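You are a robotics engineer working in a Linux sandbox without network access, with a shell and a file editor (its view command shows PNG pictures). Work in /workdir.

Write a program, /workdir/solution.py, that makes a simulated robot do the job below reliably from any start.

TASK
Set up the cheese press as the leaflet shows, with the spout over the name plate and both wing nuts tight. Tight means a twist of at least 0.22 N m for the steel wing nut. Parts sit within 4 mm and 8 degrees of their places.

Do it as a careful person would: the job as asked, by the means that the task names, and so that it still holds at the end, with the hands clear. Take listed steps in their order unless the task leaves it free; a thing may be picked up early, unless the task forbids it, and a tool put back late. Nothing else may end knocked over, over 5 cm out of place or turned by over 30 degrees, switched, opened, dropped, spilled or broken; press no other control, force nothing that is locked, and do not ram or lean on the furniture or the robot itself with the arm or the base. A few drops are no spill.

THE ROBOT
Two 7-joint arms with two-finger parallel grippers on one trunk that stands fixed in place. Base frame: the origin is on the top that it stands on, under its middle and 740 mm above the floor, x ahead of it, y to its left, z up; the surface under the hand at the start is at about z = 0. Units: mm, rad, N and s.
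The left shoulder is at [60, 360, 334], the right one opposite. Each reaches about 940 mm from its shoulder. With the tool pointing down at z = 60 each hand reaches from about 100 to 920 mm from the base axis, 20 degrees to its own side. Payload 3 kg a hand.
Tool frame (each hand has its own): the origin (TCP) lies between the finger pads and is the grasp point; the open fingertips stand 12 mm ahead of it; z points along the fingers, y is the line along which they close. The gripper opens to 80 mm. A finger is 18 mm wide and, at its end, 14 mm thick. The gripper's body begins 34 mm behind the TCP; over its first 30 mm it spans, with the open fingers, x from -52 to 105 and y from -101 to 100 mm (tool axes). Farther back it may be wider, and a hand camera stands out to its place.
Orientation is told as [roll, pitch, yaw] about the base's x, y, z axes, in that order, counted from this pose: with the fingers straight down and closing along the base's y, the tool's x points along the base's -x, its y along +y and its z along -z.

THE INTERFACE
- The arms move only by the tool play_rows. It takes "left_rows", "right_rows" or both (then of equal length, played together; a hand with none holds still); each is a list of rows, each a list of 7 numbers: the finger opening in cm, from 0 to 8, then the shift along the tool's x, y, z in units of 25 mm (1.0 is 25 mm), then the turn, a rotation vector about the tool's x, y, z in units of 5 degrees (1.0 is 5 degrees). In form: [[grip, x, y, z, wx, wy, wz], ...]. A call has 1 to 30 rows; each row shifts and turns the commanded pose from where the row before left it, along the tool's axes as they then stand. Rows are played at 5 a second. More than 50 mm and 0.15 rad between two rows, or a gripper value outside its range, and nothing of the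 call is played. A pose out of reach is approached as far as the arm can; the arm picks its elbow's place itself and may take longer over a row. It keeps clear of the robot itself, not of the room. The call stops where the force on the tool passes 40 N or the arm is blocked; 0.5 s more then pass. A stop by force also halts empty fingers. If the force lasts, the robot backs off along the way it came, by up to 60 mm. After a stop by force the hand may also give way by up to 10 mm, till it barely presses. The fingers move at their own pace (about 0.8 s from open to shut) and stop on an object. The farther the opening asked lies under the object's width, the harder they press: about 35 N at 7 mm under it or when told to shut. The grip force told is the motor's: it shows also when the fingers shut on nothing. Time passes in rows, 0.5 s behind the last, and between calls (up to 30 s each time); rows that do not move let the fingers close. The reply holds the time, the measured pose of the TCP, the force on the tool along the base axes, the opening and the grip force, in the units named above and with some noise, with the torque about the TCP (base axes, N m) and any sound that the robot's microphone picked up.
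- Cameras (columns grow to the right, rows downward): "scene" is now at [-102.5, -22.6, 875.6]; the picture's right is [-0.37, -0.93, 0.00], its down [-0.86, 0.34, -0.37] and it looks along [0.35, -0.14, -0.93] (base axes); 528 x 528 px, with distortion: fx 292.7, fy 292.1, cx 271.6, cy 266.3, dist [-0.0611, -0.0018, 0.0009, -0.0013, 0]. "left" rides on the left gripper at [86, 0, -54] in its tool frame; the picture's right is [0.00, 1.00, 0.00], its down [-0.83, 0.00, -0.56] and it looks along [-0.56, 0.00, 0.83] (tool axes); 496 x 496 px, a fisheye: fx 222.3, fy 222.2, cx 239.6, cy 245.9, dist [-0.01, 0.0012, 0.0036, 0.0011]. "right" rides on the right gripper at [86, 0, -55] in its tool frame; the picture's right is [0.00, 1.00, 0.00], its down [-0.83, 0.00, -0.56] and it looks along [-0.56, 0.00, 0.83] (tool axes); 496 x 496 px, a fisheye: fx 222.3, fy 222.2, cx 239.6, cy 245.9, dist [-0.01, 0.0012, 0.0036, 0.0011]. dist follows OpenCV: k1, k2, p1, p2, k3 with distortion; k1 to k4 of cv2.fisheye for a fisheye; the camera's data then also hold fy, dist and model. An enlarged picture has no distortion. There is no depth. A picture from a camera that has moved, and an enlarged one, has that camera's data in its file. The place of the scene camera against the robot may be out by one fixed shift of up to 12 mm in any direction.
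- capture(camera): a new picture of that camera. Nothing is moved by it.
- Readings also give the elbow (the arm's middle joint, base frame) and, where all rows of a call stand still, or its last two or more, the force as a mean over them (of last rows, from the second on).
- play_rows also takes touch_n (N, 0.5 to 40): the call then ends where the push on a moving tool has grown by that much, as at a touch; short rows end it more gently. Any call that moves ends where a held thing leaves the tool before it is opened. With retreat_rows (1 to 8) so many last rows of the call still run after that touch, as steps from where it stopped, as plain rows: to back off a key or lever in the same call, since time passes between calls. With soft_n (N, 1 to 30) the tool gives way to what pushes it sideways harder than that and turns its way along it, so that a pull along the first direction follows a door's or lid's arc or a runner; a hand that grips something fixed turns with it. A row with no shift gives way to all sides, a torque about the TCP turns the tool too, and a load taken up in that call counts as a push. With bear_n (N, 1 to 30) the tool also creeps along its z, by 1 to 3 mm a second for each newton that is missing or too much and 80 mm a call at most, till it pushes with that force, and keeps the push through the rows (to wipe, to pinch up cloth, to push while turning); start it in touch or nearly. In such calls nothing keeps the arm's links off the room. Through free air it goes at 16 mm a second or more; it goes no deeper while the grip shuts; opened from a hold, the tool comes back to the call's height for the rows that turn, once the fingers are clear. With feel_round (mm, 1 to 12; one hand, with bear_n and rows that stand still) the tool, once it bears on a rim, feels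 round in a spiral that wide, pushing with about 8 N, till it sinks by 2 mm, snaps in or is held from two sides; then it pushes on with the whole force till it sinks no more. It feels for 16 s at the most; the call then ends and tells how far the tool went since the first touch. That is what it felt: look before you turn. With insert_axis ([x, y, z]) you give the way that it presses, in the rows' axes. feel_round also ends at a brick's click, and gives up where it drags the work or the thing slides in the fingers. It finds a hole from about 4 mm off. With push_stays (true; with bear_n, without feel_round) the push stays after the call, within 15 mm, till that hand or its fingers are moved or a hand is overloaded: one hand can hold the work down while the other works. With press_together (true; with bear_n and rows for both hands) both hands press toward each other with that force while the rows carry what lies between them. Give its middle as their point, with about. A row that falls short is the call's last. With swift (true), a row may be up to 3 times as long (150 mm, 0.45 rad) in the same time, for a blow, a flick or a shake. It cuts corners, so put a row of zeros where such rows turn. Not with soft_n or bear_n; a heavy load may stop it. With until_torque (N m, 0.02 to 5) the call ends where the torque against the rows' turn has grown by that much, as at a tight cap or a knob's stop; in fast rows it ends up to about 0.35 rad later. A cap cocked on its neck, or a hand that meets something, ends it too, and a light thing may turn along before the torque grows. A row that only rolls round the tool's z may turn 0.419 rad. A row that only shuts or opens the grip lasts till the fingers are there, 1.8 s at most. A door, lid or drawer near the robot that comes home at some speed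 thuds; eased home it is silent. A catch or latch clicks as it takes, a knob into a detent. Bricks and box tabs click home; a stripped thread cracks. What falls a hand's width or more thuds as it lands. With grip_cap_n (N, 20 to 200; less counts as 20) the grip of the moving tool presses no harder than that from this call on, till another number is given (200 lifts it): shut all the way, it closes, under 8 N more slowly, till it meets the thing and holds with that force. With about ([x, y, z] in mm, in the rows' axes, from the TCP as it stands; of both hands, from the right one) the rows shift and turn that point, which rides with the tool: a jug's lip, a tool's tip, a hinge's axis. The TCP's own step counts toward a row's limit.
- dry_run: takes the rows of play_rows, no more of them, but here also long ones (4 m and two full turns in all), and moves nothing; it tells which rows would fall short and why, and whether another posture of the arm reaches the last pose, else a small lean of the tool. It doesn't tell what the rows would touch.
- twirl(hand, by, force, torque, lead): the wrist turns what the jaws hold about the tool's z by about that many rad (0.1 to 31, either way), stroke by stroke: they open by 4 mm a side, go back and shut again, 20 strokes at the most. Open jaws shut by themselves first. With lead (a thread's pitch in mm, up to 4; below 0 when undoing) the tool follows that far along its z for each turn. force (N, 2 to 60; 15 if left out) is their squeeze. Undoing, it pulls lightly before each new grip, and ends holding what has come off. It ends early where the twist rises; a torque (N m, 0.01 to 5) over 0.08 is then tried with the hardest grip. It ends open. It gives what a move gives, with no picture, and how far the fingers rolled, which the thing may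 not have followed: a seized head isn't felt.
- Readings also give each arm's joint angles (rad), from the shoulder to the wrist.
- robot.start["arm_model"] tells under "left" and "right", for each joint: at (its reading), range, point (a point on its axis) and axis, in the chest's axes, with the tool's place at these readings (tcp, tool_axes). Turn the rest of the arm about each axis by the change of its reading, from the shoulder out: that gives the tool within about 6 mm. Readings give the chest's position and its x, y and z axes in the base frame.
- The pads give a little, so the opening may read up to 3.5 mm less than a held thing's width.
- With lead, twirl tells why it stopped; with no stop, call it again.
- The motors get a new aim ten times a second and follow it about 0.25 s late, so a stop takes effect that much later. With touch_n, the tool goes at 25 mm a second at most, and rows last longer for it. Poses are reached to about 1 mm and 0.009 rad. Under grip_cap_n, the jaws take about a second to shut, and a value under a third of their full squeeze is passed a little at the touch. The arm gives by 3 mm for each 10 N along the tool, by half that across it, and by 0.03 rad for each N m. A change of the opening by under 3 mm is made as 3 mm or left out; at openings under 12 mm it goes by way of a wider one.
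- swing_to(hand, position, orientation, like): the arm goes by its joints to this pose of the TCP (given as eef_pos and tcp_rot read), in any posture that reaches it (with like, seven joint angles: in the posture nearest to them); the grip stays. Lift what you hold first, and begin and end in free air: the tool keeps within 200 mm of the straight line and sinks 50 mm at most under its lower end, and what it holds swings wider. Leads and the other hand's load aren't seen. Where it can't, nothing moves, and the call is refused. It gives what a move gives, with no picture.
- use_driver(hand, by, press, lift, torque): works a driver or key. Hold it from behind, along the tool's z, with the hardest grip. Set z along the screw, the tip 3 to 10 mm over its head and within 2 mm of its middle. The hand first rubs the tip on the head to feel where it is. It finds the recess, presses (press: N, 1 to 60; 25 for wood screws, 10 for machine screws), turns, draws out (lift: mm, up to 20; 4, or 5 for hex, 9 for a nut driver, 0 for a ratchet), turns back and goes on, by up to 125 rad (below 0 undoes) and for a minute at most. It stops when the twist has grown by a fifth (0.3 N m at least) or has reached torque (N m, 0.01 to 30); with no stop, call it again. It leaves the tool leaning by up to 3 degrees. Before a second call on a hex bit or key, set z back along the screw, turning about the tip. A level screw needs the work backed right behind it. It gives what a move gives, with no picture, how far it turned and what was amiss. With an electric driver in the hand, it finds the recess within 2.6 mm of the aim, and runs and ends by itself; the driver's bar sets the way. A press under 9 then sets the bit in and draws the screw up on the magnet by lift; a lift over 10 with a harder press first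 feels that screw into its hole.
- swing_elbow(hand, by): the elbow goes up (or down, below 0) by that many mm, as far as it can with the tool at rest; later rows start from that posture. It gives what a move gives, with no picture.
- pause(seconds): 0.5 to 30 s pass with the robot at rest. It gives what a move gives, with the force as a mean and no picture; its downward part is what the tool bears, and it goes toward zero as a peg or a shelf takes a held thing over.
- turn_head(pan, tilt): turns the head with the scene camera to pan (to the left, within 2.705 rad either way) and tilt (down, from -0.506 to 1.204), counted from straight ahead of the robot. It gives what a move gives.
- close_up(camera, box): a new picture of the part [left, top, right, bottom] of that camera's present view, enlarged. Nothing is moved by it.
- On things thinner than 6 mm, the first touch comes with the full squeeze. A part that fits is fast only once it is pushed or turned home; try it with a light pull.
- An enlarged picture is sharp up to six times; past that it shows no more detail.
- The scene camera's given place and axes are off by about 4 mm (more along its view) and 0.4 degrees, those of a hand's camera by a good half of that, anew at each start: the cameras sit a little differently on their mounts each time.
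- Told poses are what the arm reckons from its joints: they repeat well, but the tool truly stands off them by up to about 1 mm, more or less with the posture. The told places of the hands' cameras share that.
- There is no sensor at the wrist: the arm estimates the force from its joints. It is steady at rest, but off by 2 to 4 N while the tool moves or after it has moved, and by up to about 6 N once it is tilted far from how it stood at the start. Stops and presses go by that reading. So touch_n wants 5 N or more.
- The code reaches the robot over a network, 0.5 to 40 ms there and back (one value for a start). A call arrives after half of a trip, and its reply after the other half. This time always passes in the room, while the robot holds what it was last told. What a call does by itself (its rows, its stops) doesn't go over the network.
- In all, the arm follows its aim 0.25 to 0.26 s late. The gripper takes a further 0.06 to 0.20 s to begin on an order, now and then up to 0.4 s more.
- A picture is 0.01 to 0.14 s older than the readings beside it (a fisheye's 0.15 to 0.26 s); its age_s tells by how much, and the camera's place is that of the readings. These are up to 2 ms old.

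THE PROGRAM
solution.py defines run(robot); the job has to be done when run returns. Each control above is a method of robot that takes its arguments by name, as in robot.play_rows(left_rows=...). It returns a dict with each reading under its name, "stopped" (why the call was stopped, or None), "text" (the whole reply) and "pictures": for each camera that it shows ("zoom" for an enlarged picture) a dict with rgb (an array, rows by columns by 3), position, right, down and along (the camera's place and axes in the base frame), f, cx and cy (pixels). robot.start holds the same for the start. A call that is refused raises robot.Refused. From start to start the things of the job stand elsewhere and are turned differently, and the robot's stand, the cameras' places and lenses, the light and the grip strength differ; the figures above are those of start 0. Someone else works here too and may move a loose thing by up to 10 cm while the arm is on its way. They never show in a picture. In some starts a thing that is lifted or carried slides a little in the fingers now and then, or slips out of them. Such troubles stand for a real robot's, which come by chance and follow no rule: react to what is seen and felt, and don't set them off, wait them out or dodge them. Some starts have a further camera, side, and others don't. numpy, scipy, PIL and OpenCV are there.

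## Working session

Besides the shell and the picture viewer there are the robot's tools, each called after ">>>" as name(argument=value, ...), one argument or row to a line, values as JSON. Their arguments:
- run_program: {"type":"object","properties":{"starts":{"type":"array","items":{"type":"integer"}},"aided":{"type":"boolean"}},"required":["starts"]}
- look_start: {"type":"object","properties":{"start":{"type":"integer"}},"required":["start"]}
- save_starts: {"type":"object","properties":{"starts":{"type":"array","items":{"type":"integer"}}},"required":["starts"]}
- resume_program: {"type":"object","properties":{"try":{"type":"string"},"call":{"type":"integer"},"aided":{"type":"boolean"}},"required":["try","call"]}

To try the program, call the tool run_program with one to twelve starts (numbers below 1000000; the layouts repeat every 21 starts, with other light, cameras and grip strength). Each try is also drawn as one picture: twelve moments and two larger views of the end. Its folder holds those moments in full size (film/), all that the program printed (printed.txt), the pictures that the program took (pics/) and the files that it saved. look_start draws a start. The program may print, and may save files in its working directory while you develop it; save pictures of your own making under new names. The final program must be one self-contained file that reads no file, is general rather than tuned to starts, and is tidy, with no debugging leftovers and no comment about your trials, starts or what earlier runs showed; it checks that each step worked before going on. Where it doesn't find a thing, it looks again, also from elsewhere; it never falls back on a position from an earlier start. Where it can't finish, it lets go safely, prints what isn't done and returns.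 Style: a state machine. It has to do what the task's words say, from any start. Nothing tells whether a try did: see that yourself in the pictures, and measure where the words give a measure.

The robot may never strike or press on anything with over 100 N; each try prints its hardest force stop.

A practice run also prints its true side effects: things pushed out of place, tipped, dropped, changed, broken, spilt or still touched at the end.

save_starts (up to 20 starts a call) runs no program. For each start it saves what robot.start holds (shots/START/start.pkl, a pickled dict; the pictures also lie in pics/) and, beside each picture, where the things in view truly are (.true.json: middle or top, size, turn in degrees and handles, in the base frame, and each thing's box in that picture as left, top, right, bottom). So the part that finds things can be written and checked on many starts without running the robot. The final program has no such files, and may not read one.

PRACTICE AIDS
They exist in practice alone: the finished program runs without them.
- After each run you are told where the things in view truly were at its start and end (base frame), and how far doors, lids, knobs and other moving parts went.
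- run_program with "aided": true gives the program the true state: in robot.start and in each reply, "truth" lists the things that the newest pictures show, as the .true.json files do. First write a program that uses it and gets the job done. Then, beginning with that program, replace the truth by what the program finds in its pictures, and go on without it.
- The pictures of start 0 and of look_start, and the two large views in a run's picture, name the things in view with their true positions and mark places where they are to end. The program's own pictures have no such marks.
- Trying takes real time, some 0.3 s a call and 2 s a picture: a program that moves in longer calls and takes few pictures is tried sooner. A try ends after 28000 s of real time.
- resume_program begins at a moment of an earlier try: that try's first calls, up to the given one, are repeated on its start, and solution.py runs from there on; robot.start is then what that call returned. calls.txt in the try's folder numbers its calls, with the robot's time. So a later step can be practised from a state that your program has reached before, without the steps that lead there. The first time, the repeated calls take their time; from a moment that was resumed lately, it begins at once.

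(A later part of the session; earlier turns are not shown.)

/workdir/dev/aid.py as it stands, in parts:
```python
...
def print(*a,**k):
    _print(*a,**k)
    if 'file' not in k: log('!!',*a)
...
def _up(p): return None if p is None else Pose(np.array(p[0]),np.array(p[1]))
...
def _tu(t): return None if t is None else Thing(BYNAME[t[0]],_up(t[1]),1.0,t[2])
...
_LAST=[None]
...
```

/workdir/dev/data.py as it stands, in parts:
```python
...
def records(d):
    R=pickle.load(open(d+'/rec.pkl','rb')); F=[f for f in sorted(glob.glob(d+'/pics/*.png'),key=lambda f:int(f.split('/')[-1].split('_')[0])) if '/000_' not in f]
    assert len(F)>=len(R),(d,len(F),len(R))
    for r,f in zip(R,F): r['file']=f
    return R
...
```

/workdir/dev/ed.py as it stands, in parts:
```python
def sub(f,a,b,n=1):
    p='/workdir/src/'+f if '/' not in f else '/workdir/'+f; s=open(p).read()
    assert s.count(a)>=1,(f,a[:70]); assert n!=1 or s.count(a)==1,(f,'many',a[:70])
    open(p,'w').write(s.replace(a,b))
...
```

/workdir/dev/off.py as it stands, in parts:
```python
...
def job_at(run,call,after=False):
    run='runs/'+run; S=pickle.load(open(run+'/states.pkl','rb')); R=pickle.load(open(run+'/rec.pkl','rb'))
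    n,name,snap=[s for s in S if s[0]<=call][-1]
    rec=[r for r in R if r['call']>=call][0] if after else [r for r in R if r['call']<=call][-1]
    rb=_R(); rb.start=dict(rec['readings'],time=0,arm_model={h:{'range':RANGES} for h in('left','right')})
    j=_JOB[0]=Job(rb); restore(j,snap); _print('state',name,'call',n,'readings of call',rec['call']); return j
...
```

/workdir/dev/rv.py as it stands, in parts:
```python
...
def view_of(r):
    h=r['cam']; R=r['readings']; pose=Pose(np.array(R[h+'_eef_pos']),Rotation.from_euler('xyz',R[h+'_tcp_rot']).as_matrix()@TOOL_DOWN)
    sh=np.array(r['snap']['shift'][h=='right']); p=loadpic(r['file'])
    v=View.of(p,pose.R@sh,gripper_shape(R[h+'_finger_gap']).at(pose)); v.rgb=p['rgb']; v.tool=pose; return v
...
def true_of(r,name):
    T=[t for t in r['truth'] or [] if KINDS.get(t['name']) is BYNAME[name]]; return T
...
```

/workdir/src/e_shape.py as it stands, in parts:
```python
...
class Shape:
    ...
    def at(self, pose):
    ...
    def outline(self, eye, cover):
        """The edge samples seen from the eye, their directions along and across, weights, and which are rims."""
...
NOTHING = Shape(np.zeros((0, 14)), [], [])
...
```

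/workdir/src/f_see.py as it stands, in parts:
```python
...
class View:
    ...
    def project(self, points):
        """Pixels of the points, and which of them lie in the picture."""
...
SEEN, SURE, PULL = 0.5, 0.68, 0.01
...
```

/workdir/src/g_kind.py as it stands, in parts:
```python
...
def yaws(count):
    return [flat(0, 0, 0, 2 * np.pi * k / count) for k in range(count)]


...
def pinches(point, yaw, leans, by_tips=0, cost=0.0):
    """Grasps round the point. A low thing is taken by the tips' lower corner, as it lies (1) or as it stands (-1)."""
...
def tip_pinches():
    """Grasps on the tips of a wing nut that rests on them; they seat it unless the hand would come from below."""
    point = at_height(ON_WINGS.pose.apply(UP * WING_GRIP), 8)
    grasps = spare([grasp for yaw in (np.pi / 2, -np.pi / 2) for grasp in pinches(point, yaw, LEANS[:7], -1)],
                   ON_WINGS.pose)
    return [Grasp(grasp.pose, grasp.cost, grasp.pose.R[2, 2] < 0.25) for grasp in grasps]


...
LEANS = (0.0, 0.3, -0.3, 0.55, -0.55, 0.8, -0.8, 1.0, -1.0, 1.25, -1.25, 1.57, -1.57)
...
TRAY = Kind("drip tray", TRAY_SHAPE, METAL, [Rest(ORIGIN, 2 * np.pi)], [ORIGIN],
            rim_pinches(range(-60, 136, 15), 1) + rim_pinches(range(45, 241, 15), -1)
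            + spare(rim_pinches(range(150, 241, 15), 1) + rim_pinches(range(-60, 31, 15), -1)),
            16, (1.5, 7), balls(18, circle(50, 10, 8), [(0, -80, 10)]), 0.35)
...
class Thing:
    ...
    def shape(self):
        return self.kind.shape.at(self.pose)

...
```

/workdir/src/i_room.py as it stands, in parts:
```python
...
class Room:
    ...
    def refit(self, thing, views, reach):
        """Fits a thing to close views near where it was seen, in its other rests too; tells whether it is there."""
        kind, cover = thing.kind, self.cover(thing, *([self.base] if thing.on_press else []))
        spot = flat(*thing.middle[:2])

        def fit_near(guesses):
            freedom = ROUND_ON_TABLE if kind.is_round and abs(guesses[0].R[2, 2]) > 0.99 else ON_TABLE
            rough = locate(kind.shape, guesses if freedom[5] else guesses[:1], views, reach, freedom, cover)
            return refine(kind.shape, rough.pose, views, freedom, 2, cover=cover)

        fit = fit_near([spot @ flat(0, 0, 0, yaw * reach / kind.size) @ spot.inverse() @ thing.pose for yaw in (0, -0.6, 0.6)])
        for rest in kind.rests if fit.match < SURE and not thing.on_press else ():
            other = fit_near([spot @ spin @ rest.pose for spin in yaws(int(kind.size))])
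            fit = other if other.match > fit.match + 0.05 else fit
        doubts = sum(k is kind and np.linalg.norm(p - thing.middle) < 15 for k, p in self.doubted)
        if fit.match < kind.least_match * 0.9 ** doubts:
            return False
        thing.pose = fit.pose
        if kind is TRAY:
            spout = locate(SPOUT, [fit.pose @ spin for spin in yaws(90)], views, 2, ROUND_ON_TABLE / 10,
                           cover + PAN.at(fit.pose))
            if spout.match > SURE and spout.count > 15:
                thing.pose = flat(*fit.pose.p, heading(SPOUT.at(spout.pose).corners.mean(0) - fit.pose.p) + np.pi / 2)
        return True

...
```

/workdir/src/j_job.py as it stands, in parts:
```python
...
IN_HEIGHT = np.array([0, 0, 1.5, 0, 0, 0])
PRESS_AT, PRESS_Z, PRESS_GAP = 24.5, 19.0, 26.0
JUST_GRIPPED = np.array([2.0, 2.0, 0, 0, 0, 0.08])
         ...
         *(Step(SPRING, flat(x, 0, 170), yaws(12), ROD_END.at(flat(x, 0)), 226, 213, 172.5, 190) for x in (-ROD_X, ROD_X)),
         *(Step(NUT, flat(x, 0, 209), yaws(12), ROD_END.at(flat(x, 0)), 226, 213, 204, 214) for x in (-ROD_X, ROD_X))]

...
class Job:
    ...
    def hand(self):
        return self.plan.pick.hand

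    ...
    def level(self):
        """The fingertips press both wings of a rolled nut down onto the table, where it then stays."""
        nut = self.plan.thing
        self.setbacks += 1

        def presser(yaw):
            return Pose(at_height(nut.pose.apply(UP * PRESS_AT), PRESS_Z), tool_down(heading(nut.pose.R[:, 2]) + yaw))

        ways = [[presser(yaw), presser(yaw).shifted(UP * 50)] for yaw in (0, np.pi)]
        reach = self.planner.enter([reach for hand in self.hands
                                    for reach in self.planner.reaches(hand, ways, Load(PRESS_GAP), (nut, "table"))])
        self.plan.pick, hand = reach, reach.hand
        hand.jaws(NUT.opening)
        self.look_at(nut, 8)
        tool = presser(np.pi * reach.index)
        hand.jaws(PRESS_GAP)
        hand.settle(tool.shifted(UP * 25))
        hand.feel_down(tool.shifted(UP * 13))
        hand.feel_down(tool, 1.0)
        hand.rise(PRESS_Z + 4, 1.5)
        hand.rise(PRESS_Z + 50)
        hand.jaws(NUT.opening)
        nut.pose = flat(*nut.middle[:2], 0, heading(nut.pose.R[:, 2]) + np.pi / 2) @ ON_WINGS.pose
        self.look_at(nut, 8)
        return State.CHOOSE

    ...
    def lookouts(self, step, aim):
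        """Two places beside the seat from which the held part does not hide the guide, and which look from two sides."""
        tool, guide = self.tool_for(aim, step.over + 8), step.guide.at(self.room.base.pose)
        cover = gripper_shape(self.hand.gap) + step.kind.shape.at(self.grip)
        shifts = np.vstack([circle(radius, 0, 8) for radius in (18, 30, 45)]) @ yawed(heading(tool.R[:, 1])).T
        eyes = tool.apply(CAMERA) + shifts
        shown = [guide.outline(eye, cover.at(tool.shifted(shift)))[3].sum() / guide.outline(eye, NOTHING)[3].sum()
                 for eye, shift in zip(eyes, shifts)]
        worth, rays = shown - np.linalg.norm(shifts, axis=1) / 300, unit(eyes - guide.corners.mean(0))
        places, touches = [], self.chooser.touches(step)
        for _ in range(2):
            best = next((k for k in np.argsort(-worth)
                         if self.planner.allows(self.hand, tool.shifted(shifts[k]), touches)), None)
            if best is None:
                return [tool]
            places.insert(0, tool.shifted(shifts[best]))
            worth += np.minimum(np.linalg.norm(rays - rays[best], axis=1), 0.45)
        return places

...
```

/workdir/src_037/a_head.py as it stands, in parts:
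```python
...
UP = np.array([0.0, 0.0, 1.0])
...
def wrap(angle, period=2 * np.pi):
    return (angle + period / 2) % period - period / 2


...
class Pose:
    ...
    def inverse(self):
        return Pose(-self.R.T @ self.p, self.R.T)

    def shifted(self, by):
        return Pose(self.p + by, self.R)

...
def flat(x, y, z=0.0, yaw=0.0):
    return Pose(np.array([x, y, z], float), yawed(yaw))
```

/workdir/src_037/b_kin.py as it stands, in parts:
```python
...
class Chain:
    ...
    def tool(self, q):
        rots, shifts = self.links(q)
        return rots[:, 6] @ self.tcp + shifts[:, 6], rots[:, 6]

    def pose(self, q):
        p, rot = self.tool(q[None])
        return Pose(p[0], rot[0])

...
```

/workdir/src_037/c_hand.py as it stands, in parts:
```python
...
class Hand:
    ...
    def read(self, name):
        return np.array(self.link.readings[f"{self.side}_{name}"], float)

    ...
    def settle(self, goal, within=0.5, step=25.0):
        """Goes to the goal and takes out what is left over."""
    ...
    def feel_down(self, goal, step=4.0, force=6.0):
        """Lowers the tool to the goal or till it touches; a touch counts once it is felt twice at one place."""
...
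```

```bash
cd /workdir; python3 - <<'E'
exec(open('/workdir/dev/ed.py').read())
sub('j_job.py','= 24.5, 19.0, 26.0','= 28.0, 17.0, 26.0')
sub('j_job.py','hand.settle(tool.shifted(UP * 25))\n        hand.feel_down(tool.shifted(UP * 13))','hand.settle(tool.shifted(UP * 27))\n        hand.feel_down(tool.shifted(UP * 15))')
sub('j_job.py','226, 213, 204, 214)','226, 213, 204, 215.5)')
sub('j_job.py','''[3].sum() / guide.outline(eye, NOTHING)[3].sum()
''','''[3].sum() / (guide.outline(eye, NOTHING)[3].sum() + 1)
''')
sub('g_kind.py','pinches(point, yaw, LEANS[:7], -1)]','pinches(point, yaw, LEANS[:7], -1, 2.5)]')
sub('i_room.py','''        for rest in kind.rests if fit.match < SURE and not thing.on_press else ():
            other = fit_near([spot @ spin @ rest.pose for spin in yaws(int(kind.size))])
''','''        rests = [spot.inverse() @ thing.pose] if thing.on_press else [rest.pose for rest in kind.rests]
        for rest in rests if fit.match < SURE else ():
            other = fit_near([spot @ spin @ rest for spin in yaws(int(kind.size))])
''')
E
sh mk.sh aid.py; cat > /tmp/c1.py <<'E'
exec(open('/workdir/dev/off.py').read())
for run,call in(('038_start92',321),('038_start101',277)):
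    R=[r for r in records('runs/'+run) if r['tag']=='check' and call-4<r['call']<=call and r['zoom']]; j=job_at(run,call-1); t=j.plan.thing; t.on_press=True
    print(len(R), j.room.refit(t,[view_of(r) for r in R],6), _LAST[0].match, t.middle, np.degrees(t.pose.yaw))
# spout fits on recorded tray looks
for d in sorted(glob.glob('runs/037_start*')):
    R=records(d); out=[]
    for r in R:
        p=r['snap']['plan']
        if r['tag'] in('check','approach') and p and p['thing'][0]=='drip tray' and not r['zoom'] and not r['snap']['placed']:
            V=[view_of(r)]+[view_of(x) for x in R if x['zoom'] and r['call']<x['call']<r['call']+3 and x['tag']==r['tag']]
            if len(V)>1 and np.ptp(V[0].project(TRAY.shape.at(_up(p['thing'][1])).corners)[0],axis=0).max()<170: V=V[1:]
            room=Room(); room.base=_tu(r['snap']['base']); t=_tu(p['thing']); t.on_press=r['tag']=='check'
            t.pose=t.pose@flat(0,0,0,0.2); ok=room.refit(t,V,6); T=true_of(r,'drip tray')
            out.append('%s %s m%.2f n%.0f e%.1f'%(r['tag'][:2],ok,_LAST[0].match,_LAST[0].count,np.degrees(wrap(t.pose.yaw-np.radians(T[0]['yaw']))) if T else 99))
    print(d[5:],' | '.join(out))
E
python3 /tmp/c1.py
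```

```text
state check call 317 readings of call 320
1 True 0.7481160697869917 [371.23 -89.54 220.45] -170.2523694091654
state check call 273 readings of call 276
1 True 0.6330364731633161 [395.08  85.58 220.45] -177.95673499632466
037_start101 ap True m0.95 n30 e0.1 | ap True m0.90 n52 e-0.0 | ch True m0.90 n54 e0.4
037_start102 ap True m0.86 n60 e0.2 | ap True m0.83 n50 e-0.5 | ch True m0.89 n54 e-1.0
037_start103 ap True m0.88 n27 e-0.3 | ap True m0.85 n42 e-0.2 | ch True m0.87 n46 e0.5
037_start84 ap True m0.92 n27 e-0.0 | ap True m0.86 n38 e0.6 | ch True m0.88 n50 e0.2
037_start85 ap True m0.87 n46 e-0.6 | ap True m0.82 n47 e-0.9 | ch True m0.79 n93 e-1.0
037_start86 ap True m0.88 n26 e0.1 | ap True m0.93 n36 e0.9 | ch True m0.91 n50 e0.6
037_start87 ap True m0.50 n36 e11.1 | ap True m0.75 n19 e62.3 | ch True m0.88 n34 e-0.4
037_start88 ap True m0.79 n30 e0.5 | ap True m0.84 n50 e0.1 | ch True m0.88 n56 e-0.3
037_start92 ap True m0.81 n94 e0.3 | ap True m0.83 n46 e-0.3 | ap True m0.96 n30 e0.2 | ap True m0.85 n54 e-0.1 | ch True m0.86 n54 e0.4
037_start95 ap True m0.83 n27 e-0.1 | ap True m0.83 n36 e0.7 | ch True m0.87 n48 e0.8
037_start97 ap True m0.87 n28 e0.1 | ap True m0.89 n38 e-0.1 | ch True m0.87 n48 e0.0
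037_start99 ap True m0.84 n34 e-0.2 | ap True m0.86 n34 e-0.7 | ap True m0.92 n29 e0.5 | ap True m0.91 n40 e0.5 | ch True m0.85 n50 e-0.1
```

```bash
cd /workdir; ls; wc -l src/*.py; grep -n "count > 15" src/*.py
```

```text
dev
last.sh
lay.py
mk.sh
mont.py
pics
runs
shots
solution.py
src
src_036
src_037
start0
summ.py
   118 src/a_head.py
   166 src/b_kin.py
   139 src/c_hand.py
   234 src/d_plan.py
   148 src/e_shape.py
   200 src/f_see.py
   195 src/g_kind.py
   181 src/h_find.py
   201 src/i_room.py
   769 src/j_job.py
  2351 total
src/i_room.py:154:            if spout.match > SURE and spout.count > 15:
```

```bash
cd /workdir; cat src/a_head.py src/b_kin.py src/c_hand.py
```

```text
"""Sets up the cheese press: tray, hoop, follower, pusher, beam, two springs and two wing nuts.

Units are mm, rad and N; poses are (position, rotation matrix) in the base frame.
"""
from contextlib import suppress
from dataclasses import dataclass, field
from enum import Enum, auto

import cv2
import numpy as np
from scipy.spatial.transform import Rotation

# ---------------------------------------------------------------------------------------------
# Sizes of the parts
# ---------------------------------------------------------------------------------------------
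BOARD_HALF, BOARD_TOP = (125.0, 85.0), 32.0
ROD_X, ROD_R, ROD_TOP = 88.0, 4.0, 220.0
PEGS, PEG_TOP = [(x, y, 0.0) for x in (-51, 51) for y in (-51, 51)], 44.0
TRAY_R, TRAY_TOP, TRAY_FLOOR, SPOUT_END = 66.0, 20.0, 4.0, 94.0
HOOP_R, HOOP_WALL, HOOP_TOP, CURD_TOP = 46.0, 3.0, 75.0, 48.0
DISC_R, DISC_TOP, KNOB_R, KNOB_TOP = 41.4, 11.5, 11.7, 35.0
PUSHER_R, PUSHER_TOP = 20.8, 52.0
BEAM_HALF, BEAM_TOP, BEAM_HOLE_R = (110.0, 17.0), 22.0, 4.5
SPRING_R, SPRING_BORE_R, SPRING_TOP = 9.0, 4.7, 32.0
BOSS_R, BOSS_TOP, WING_GRIP, WING_HALF = 8.4, 11.5, 16.5, 2.1

UP = np.array([0.0, 0.0, 1.0])
TOOL_DOWN = np.diag([-1.0, 1.0, -1.0])


class Trouble(Exception):
    """A step did not work; the state machine decides what to try next."""


class Hindered(Trouble):
    """An arm was stopped, or fell short of its aim."""

    def __init__(self, hand, why):
        super().__init__(f"the {hand.side} arm was hindered: {why}")
        self.hand = hand


class Refusal(Trouble):
    """The robot refused a call, and nothing moved."""


# ---------------------------------------------------------------------------------------------
# Geometry
# ---------------------------------------------------------------------------------------------
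def turn(axis, angle):
    return Rotation.from_rotvec(np.asarray(axis, float) * angle).as_matrix()


def yawed(angle):
    return turn(UP, angle)


def tool_down(yaw, lean=0.0):
    """Fingers down; a positive lean lifts the camera and swings the fingers toward its side."""
    return yawed(yaw) @ TOOL_DOWN @ turn((0, 1, 0), lean)


def turn_between(a, b):
    """The rotation vector from a to b, in the axes of a."""
    return Rotation.from_matrix(a.T @ b).as_rotvec()


def wrap(angle, period=2 * np.pi):
    return (angle + period / 2) % period - period / 2


def heading(vector):
    return np.arctan2(vector[1], vector[0])


def unit(vector):
    return vector / np.linalg.norm(vector, axis=-1, keepdims=True)


def at_height(point, z):
    return np.array([point[0], point[1], z], float)


def circle(radius, z, count, x=0.0, y=0.0):
    angle = np.arange(count) * 2 * np.pi / count
    return np.column_stack([x + radius * np.cos(angle), y + radius * np.sin(angle), np.full(count, z)])


@dataclass
class Pose:
    p: np.ndarray
    R: np.ndarray

    def __matmul__(self, other):
        return Pose(self.p + self.R @ other.p, self.R @ other.R)

    def apply(self, points):
        return np.asarray(points, float) @ self.R.T + self.p

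    def inverse(self):
        return Pose(-self.R.T @ self.p, self.R.T)

    def shifted(self, by):
        return Pose(self.p + by, self.R)

    def apart(self, other):
        """The distance and the angle to the other pose."""
        return np.linalg.norm(self.p - other.p), np.linalg.norm(turn_between(self.R, other.R))

    @property
    def yaw(self):
        return heading(self.R[:, 0])


def flat(x, y, z=0.0, yaw=0.0):
    return Pose(np.array([x, y, z], float), yawed(yaw))


# ---------------------------------------------------------------------------------------------
# The arms: kinematics and shape (the right arm at zero readings; the left is its mirror image)
# ---------------------------------------------------------------------------------------------
SHOULDER = np.array([60.0, -360.0, 334.0])
JOINT_POINTS = np.array([[0, 0, 0], [0, 0, 0], [0, 0, 316], [82.5, 0, 316], [0, 0, 700], [0, 0, 700],
                         [-88, 0, 807]])
JOINT_AXES = np.array([[0, 0, 1], [0, 1, 0]] * 3 + [[0, 0, 1]], float)
TCP_AT_ZERO = np.array([-88.0, 0.0, 907.0])
# Balls that fill the links: joint, centre, radius.
LINK_BALLS = np.array([
    (0, 0, -80, 0, 56), (0, 0, -30, 0, 58), (0, 0, -35, -70, 58), (0, 0, 0, -130, 58),
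    (1, 0, 30, 0, 58), (1, 0, 80, 0, 56), (1, 0, 35, 70, 58), (1, 0, 0, 130, 58), (1, 0, 0, 180, 57),
    (2, 0, 0, 235, 58), (2, 40, 35, 280, 56), (2, 82, 60, 316, 56), (2, 82, 20, 316, 56),
    (3, 82, -20, 316, 56), (3, 82, -60, 316, 56), (3, 40, -35, 350, 56), (3, 0, 0, 400, 58),
    (4, 0, 0, 455, 58), (4, 0, 20, 500, 54), (4, 0, 62, 545, 42), (4, 0, 82, 590, 36),
    (4, 0, 88, 635, 38), (4, 0, 82, 700, 50), (4, 0, 35, 700, 50),
    (5, 0, -5, 700, 50), (5, -45, 0, 700, 44), (5, -88, 0, 662, 48), (5, -88, 0, 700, 47),
    (5, -88, 0, 738, 46), (6, -88, 0, 772, 47)], float)
# Balls that fill the gripper, in its tool frame: body, its edges, plugs, rear box and camera.
HAND_BALLS = np.array(
    [(0, y, z, 22) for y in np.linspace(-80, 80, 7) for z in (-56, -88)]
    + [(x, y, -42, 8) for x in (-12, 12) for y in np.linspace(-93, 93, 7)]
    + [(0, -66, -128, 23), (0, 66, -128, 23), (0, -90, -112, 15), (0, 90, -112, 15)]
    + [(-42, y, z, 11) for y in (-7, 7) for z in (-53, -72)]
    + [(95, 0, -66, 19), (74, 0, -77, 8), (60, 0, -83, 8), (46, 0, -89, 8)], float)
WHOLE_HAND = np.array([(0, -55, -75, 62), (0, 55, -75, 62), (80, 0, -70, 35), (0, 0, -15, 55)], float)
# One finger: x, distance out from its pad, z, radius.
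FINGER_BALLS = np.array([(-3, 7, 5, 7), (3, 7, 5, 7), (0, 8, -6, 9), (0, 13, -16, 11), (0, 16, -27, 12)], float)


class Chain:
    """Kinematics of one arm, for many postures at once."""

    def __init__(self, side, limits):
        self.mirror = np.array([1.0, 1.0 if side == "right" else -1.0, 1.0])
        self.shoulder = SHOULDER * self.mirror
        self.points = JOINT_POINTS * self.mirror + self.shoulder
        self.axes = JOINT_AXES * self.mirror * self.mirror[1]
        self.tcp = TCP_AT_ZERO * self.mirror + self.shoulder
        self.low, self.high = np.array(limits, float).T

    def links(self, q):
        rot, shift = np.tile(np.eye(3), (len(q), 1, 1)), np.zeros((len(q), 3))
        rots, shifts = [], []
        for joint, (point, axis) in enumerate(zip(self.points, self.axes)):
            skew = np.cross(np.eye(3), axis)
            angle = q[:, joint, None, None]
            step = np.eye(3) + np.sin(angle) * skew + (1 - np.cos(angle)) * (skew @ skew)
            shift = shift + np.einsum("nij,nj->ni", rot, point - step @ point)
            rot = rot @ step
            rots.append(rot)
            shifts.append(shift)
        return np.stack(rots, 1), np.stack(shifts, 1)

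    def tool(self, q):
        rots, shifts = self.links(q)
        return rots[:, 6] @ self.tcp + shifts[:, 6], rots[:, 6]

    def pose(self, q):
        p, rot = self.tool(q[None])
        return Pose(p[0], rot[0])

    def balls(self, q, carried):
        """Centres of the link balls, followed by those of the balls carried in the tool frame."""
        rots, shifts = self.links(q)
        link = LINK_BALLS[:, 0].astype(int)
        centres = LINK_BALLS[:, 1:4] * self.mirror + self.shoulder
        arm = np.einsum("nkij,kj->nki", rots[:, link], centres) + shifts[:, link]
        tool = (carried[:, :3] + self.tcp) @ rots[:, 6].transpose(0, 2, 1) + shifts[:, 6, None]
        return np.concatenate([arm, tool], 1)

    def solve(self, q, p, rot, steps):
        """Least-motion steps from the postures q toward the poses; tells which have arrived."""
        for step in range(steps + 1):
            rots, shifts = self.links(q)
            tip = rots[:, 6] @ self.tcp + shifts[:, 6]
            off = Rotation.from_matrix(rot @ rots[:, 6].transpose(0, 2, 1)).as_rotvec()
            error = np.hstack([(p - tip) / 300, off])
            if step == steps:
                return q, np.linalg.norm(error, axis=1) < 2e-3
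            axes = np.einsum("nkij,kj->nki", rots, self.axes)
            levers = tip[:, None] - np.einsum("nkij,kj->nki", rots, self.points) - shifts
            jac = np.concatenate([np.cross(axes, levers) / 300, axes], 2)
            weights = np.linalg.solve(jac.transpose(0, 2, 1) @ jac + 1e-3 * np.eye(6), error[..., None])
            change = (jac @ weights)[..., 0]
            change /= np.maximum(1, np.abs(change).max(1, keepdims=True) / 0.5)
            q = np.clip(q + change, self.low, self.high)

    def guesses(self, p, rot):
        """Postures from which to solve for each pose, and the pose that each is meant for.

        The elbow is up or swung to either side; close to the shoulder the forearm is also rolled.
        """
        wrist = (p - 207 * rot[:, :, 2] - self.shoulder) * self.mirror
        radius = np.hypot(wrist[:, 0], wrist[:, 1])
        plain = [(swing, np.nan) for swing in (0, -0.4, 0.4, -0.8, 0.8, -1.25, 1.25, -1.7, 1.7)]
        rolled = [(swing, roll) for swing in (0, -0.5, 0.5) for roll in (-2.5, -1.8, -1.0, 1.0, 1.8, 2.5)]
        index, swing, roll = np.array([(k, *seed) for k in range(len(p))
                                       for seed in (plain + rolled if radius[k] < 400 else plain)]).T
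        index, free = index.astype(int), np.isnan(roll)
        q = np.zeros((len(index), 7))
        q[:, 0] = np.arctan2(wrist[index, 1], wrist[index, 0]) + swing
        q[:, 0] -= np.where(free, 0, np.arctan2(88 * np.sin(roll), radius[index] - 88 * np.cos(roll)))
        q[:, 1] = np.where(free, (radius[index] - 480) / 330, 0.1)
        q[:, 2] = -swing
        q[:, 3] = np.where(free, np.clip(2.35 - 1.3 * q[:, 1], 0.8, 2.9), 2.9)
        q = np.clip(q, self.low, self.high)
        mirror = np.diag(self.mirror)
        rest = mirror @ self.links(q)[0][:, 3].transpose(0, 2, 1) @ rot[index] @ mirror
        q[:, 4] = np.where(free, np.arctan2(rest[:, 1, 2], rest[:, 0, 2]), roll)
        q[:, 4] -= np.where(free & (np.abs(q[:, 4]) > 2.0) & (rest[:, 2, 2] > 0.75), np.pi * np.sign(q[:, 4]), 0)
        rest = Rotation.from_rotvec(-q[:, 4, None] * UP).as_matrix() @ rest
        q[:, 5] = np.arctan2(rest[:, 0, 2], rest[:, 2, 2])
        middle = (self.low[6] + self.high[6]) / 2
        q[:, 6] = middle + wrap(np.arctan2(rest[:, 1, 0], rest[:, 1, 1]) - middle)
        return np.clip(q, self.low, self.high), index

    def follow(self, q, p, rot, count):
        """The postures that straight rows from q to the poses pass through, and which get there."""
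        start, start_rot = self.tool(q)
        spin = Rotation.from_matrix(start_rot.transpose(0, 2, 1) @ rot).as_rotvec()
        path, reached = [q], np.ones(len(q), bool)
        for part in np.arange(1, count + 1) / count:
            aim = start_rot @ Rotation.from_rotvec(spin * part).as_matrix()
            q, there = self.solve(q, start + (p - start) * part, aim, 3)
            path.append(q)
            reached &= there
        return np.stack(path, 1), reached

    def slack(self, q):
        """How far each posture is from a joint's end or from the stretched arm."""
        return np.minimum(np.minimum(q - self.low, self.high - q).min(-1), q[..., 3] - 0.62)


def prism(x, y, z0, z1, radius, half=(0.0, 0.0), yaw=0.0, taper=0.0):
    """An upright solid whose plan is a rectangle grown by the radius; with taper, its -y side slopes back."""
    return (x, y, yaw, half[0], half[1], radius, z0, z1, taper)


def prism_distance(points, prisms):
    """Distance from each point to the nearest of the prisms."""
    nearest = np.full(points.shape[:-1], 1e3, np.float32)
    x, y, z = np.moveaxis(points.astype(np.float32), -1, 0)
    for cx, cy, yaw, hx, hy, radius, z0, z1, taper in np.array(prisms, np.float32).reshape(-1, 9):
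        span = hx + hy + radius + 110
        close = (z < z1 + 110) & (np.abs(x - cx) < span) & (np.abs(y - cy) < span)
        dx, dy, dz = x[close] - cx, y[close] - cy, np.maximum(z0 - z[close], z[close] - z1)
        u = np.abs(dx * np.cos(yaw) + dy * np.sin(yaw)) - hx
        v = dy * np.cos(yaw) - dx * np.sin(yaw)
        v = np.maximum(v - hy, (taper * z[close] - hy - v) / np.hypot(1, taper))
        side = np.hypot(np.maximum(u, 0), np.maximum(v, 0)) + np.minimum(np.maximum(u, v), 0) - radius
        distance = np.hypot(np.maximum(side, 0), np.maximum(dz, 0)) + np.minimum(np.maximum(side, dz), 0)
        nearest[close] = np.minimum(nearest[close], distance)
    return nearest


def prism_round(points, z0, z1, margin):
    """The upright box or cylinder that holds the points more closely."""
    plan = points[:, :2].astype(np.float32)
    centre, radius = cv2.minEnclosingCircle(plan)
    middle, size, angle = cv2.minAreaRect(plan)
    if np.pi * radius ** 2 < size[0] * size[1]:
        return prism(*centre, z0, z1, radius + margin)
    return prism(*middle, z0, z1, margin, np.array(size) / 2, np.radians(angle))


# ---------------------------------------------------------------------------------------------
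# Talking to the robot
# ---------------------------------------------------------------------------------------------
class Link:
    """Calls the robot and keeps its newest readings."""

    def __init__(self, robot):
        self.robot = robot
        self.readings = robot.start

    def call(self, name, **arguments):
        try:
            reply = getattr(self.robot, name)(**arguments)
        except self.robot.Refused as refusal:
            raise Refusal(f"{name} was refused: {refusal}") from None
        if "left_eef_pos" in reply:
            self.readings = reply
        return reply


@dataclass
class Load:
    """What the planner needs of a hand: its gap, balls round what it holds, and how far that may be tipped."""
    gap: float
    balls: np.ndarray = field(default_factory=lambda: np.zeros((0, 4)))
    tilt: float = np.pi


class Hand:
    """One arm with its gripper."""

    def __init__(self, link, side):
        self.link, self.side = link, side
        self.chain = Chain(side, link.readings["arm_model"][side]["range"])
        self.opening = 80.0
        self.load = Load(self.opening)
        self.aim = self.pose

    def read(self, name):
        return np.array(self.link.readings[f"{self.side}_{name}"], float)

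    @property
    def pose(self):
        return Pose(self.read("eef_pos"), Rotation.from_euler("xyz", self.read("tcp_rot")).as_matrix() @ TOOL_DOWN)

    @property
    def q(self):
        return self.read("joint angles")

    @property
    def gap(self):
        return float(self.read("finger_gap"))

    @property
    def squeeze(self):
        return float(self.read("grasp_force"))

    def row(self, shift=(0, 0, 0), spin=(0, 0, 0)):
        return [self.opening / 10, *(float(s) / 25 for s in shift), *(float(np.degrees(s)) / 5 for s in spin)]

    def play(self, rows, **options):
        """Plays the rows, and keeps track of the commanded pose from which the next ones count; tells of a stop."""
        for first in range(0, len(rows), 30):
            batch = rows[first:first + 30]
            reply = self.link.call("play_rows", **{f"{self.side}_rows": batch}, **options)
            if reply["stopped"]:
                self.aim = self.pose
                return reply["stopped"]
            if "out of reach" in reply["text"]:
                self.aim = self.pose
                raise Hindered(self, "it fell short of its aim")
            for row in batch:
                self.aim = self.aim @ Pose(np.array(row[1:4]) * 25, turn(row[4:], np.radians(5)))
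        return None

    def rows_to(self, goal, step, swivel=0.13):
        """Rows along the straight way to the goal; fast ones begin and end at half the pace."""
        shift, spin = goal.p - self.aim.p, turn_between(self.aim.R, goal.R)
        count = int(np.ceil(max(np.linalg.norm(shift) / step, np.linalg.norm(spin) / swivel, 1)))
        parts = np.array([0.5] + [1.0] * (count - 1) + [0.5] if count > 1 and step > 6 else [1.0] * count) / count
        rows, rot = [], self.aim.R
        for part in parts:
            rows.append(self.row(rot.T @ shift * part, spin * part))
            rot = rot @ turn(spin, part)
        return rows

    def move(self, goal, step=30.0):
        """Goes straight to the goal through free air."""
        if stop := self.play(self.rows_to(goal, step)):
            raise Hindered(self, stop)

    def settle(self, goal, within=0.5, step=25.0):
        """Goes to the goal and takes out what is left over."""
        self.move(goal, step)
        for _ in range(2):
            off, twist = goal.p - self.pose.p, turn_between(self.pose.R, goal.R)
            if np.linalg.norm(off) < within and np.linalg.norm(twist) < 0.016 * within:
                break
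            self.move(self.aim @ Pose(self.aim.R.T @ off * 0.8, turn(twist, 0.6)))

    def rise(self, z, step=25.0):
        if z > self.aim.p[2] + 1:
            self.move(self.at_height(z), step)

    def feel_down(self, goal, step=4.0, force=6.0):
        """Lowers the tool to the goal or till it touches; a touch counts once it is felt twice at one place."""
        for attempt in range(4):
            before = self.pose.p[2]
            stop = self.play(self.rows_to(goal, step), touch_n=force)
            if stop and "left the tool" in stop:
                raise Hindered(self, stop)
            if not stop or self.pose.p[2] < goal.p[2] + 1 or (attempt and before - self.pose.p[2] < 3):
                return
            self.move(self.aim.shifted(UP * 1.5))

    def at_height(self, z):
        """The commanded pose, raised or lowered."""
        return Pose(at_height(self.aim.p, z), self.aim.R)

    def roll(self, angle, pace, **options):
        """Rolls the tool about its z, clockwise seen from behind it; tells why it stopped, if it did."""
        count = int(abs(angle) / pace) + 1
        return self.play([self.row(spin=(0, 0, angle / count))] * count, **options)

    def jaws(self, opening):
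        self.opening = float(np.clip(opening, 0, 80))
        self.play([self.row()])
        self.load = Load(self.gap)

    def swing(self, q):
        goal = self.chain.pose(q)
        angles = Rotation.from_matrix(goal.R @ TOOL_DOWN).as_euler("xyz")
        reply = self.link.call("swing_to", hand=self.side, position=goal.p.tolist(), orientation=angles.tolist(),
                               like=q.tolist())
        self.aim = self.pose if reply["stopped"] else goal
        if reply["stopped"]:
            raise Hindered(self, reply["stopped"])
```

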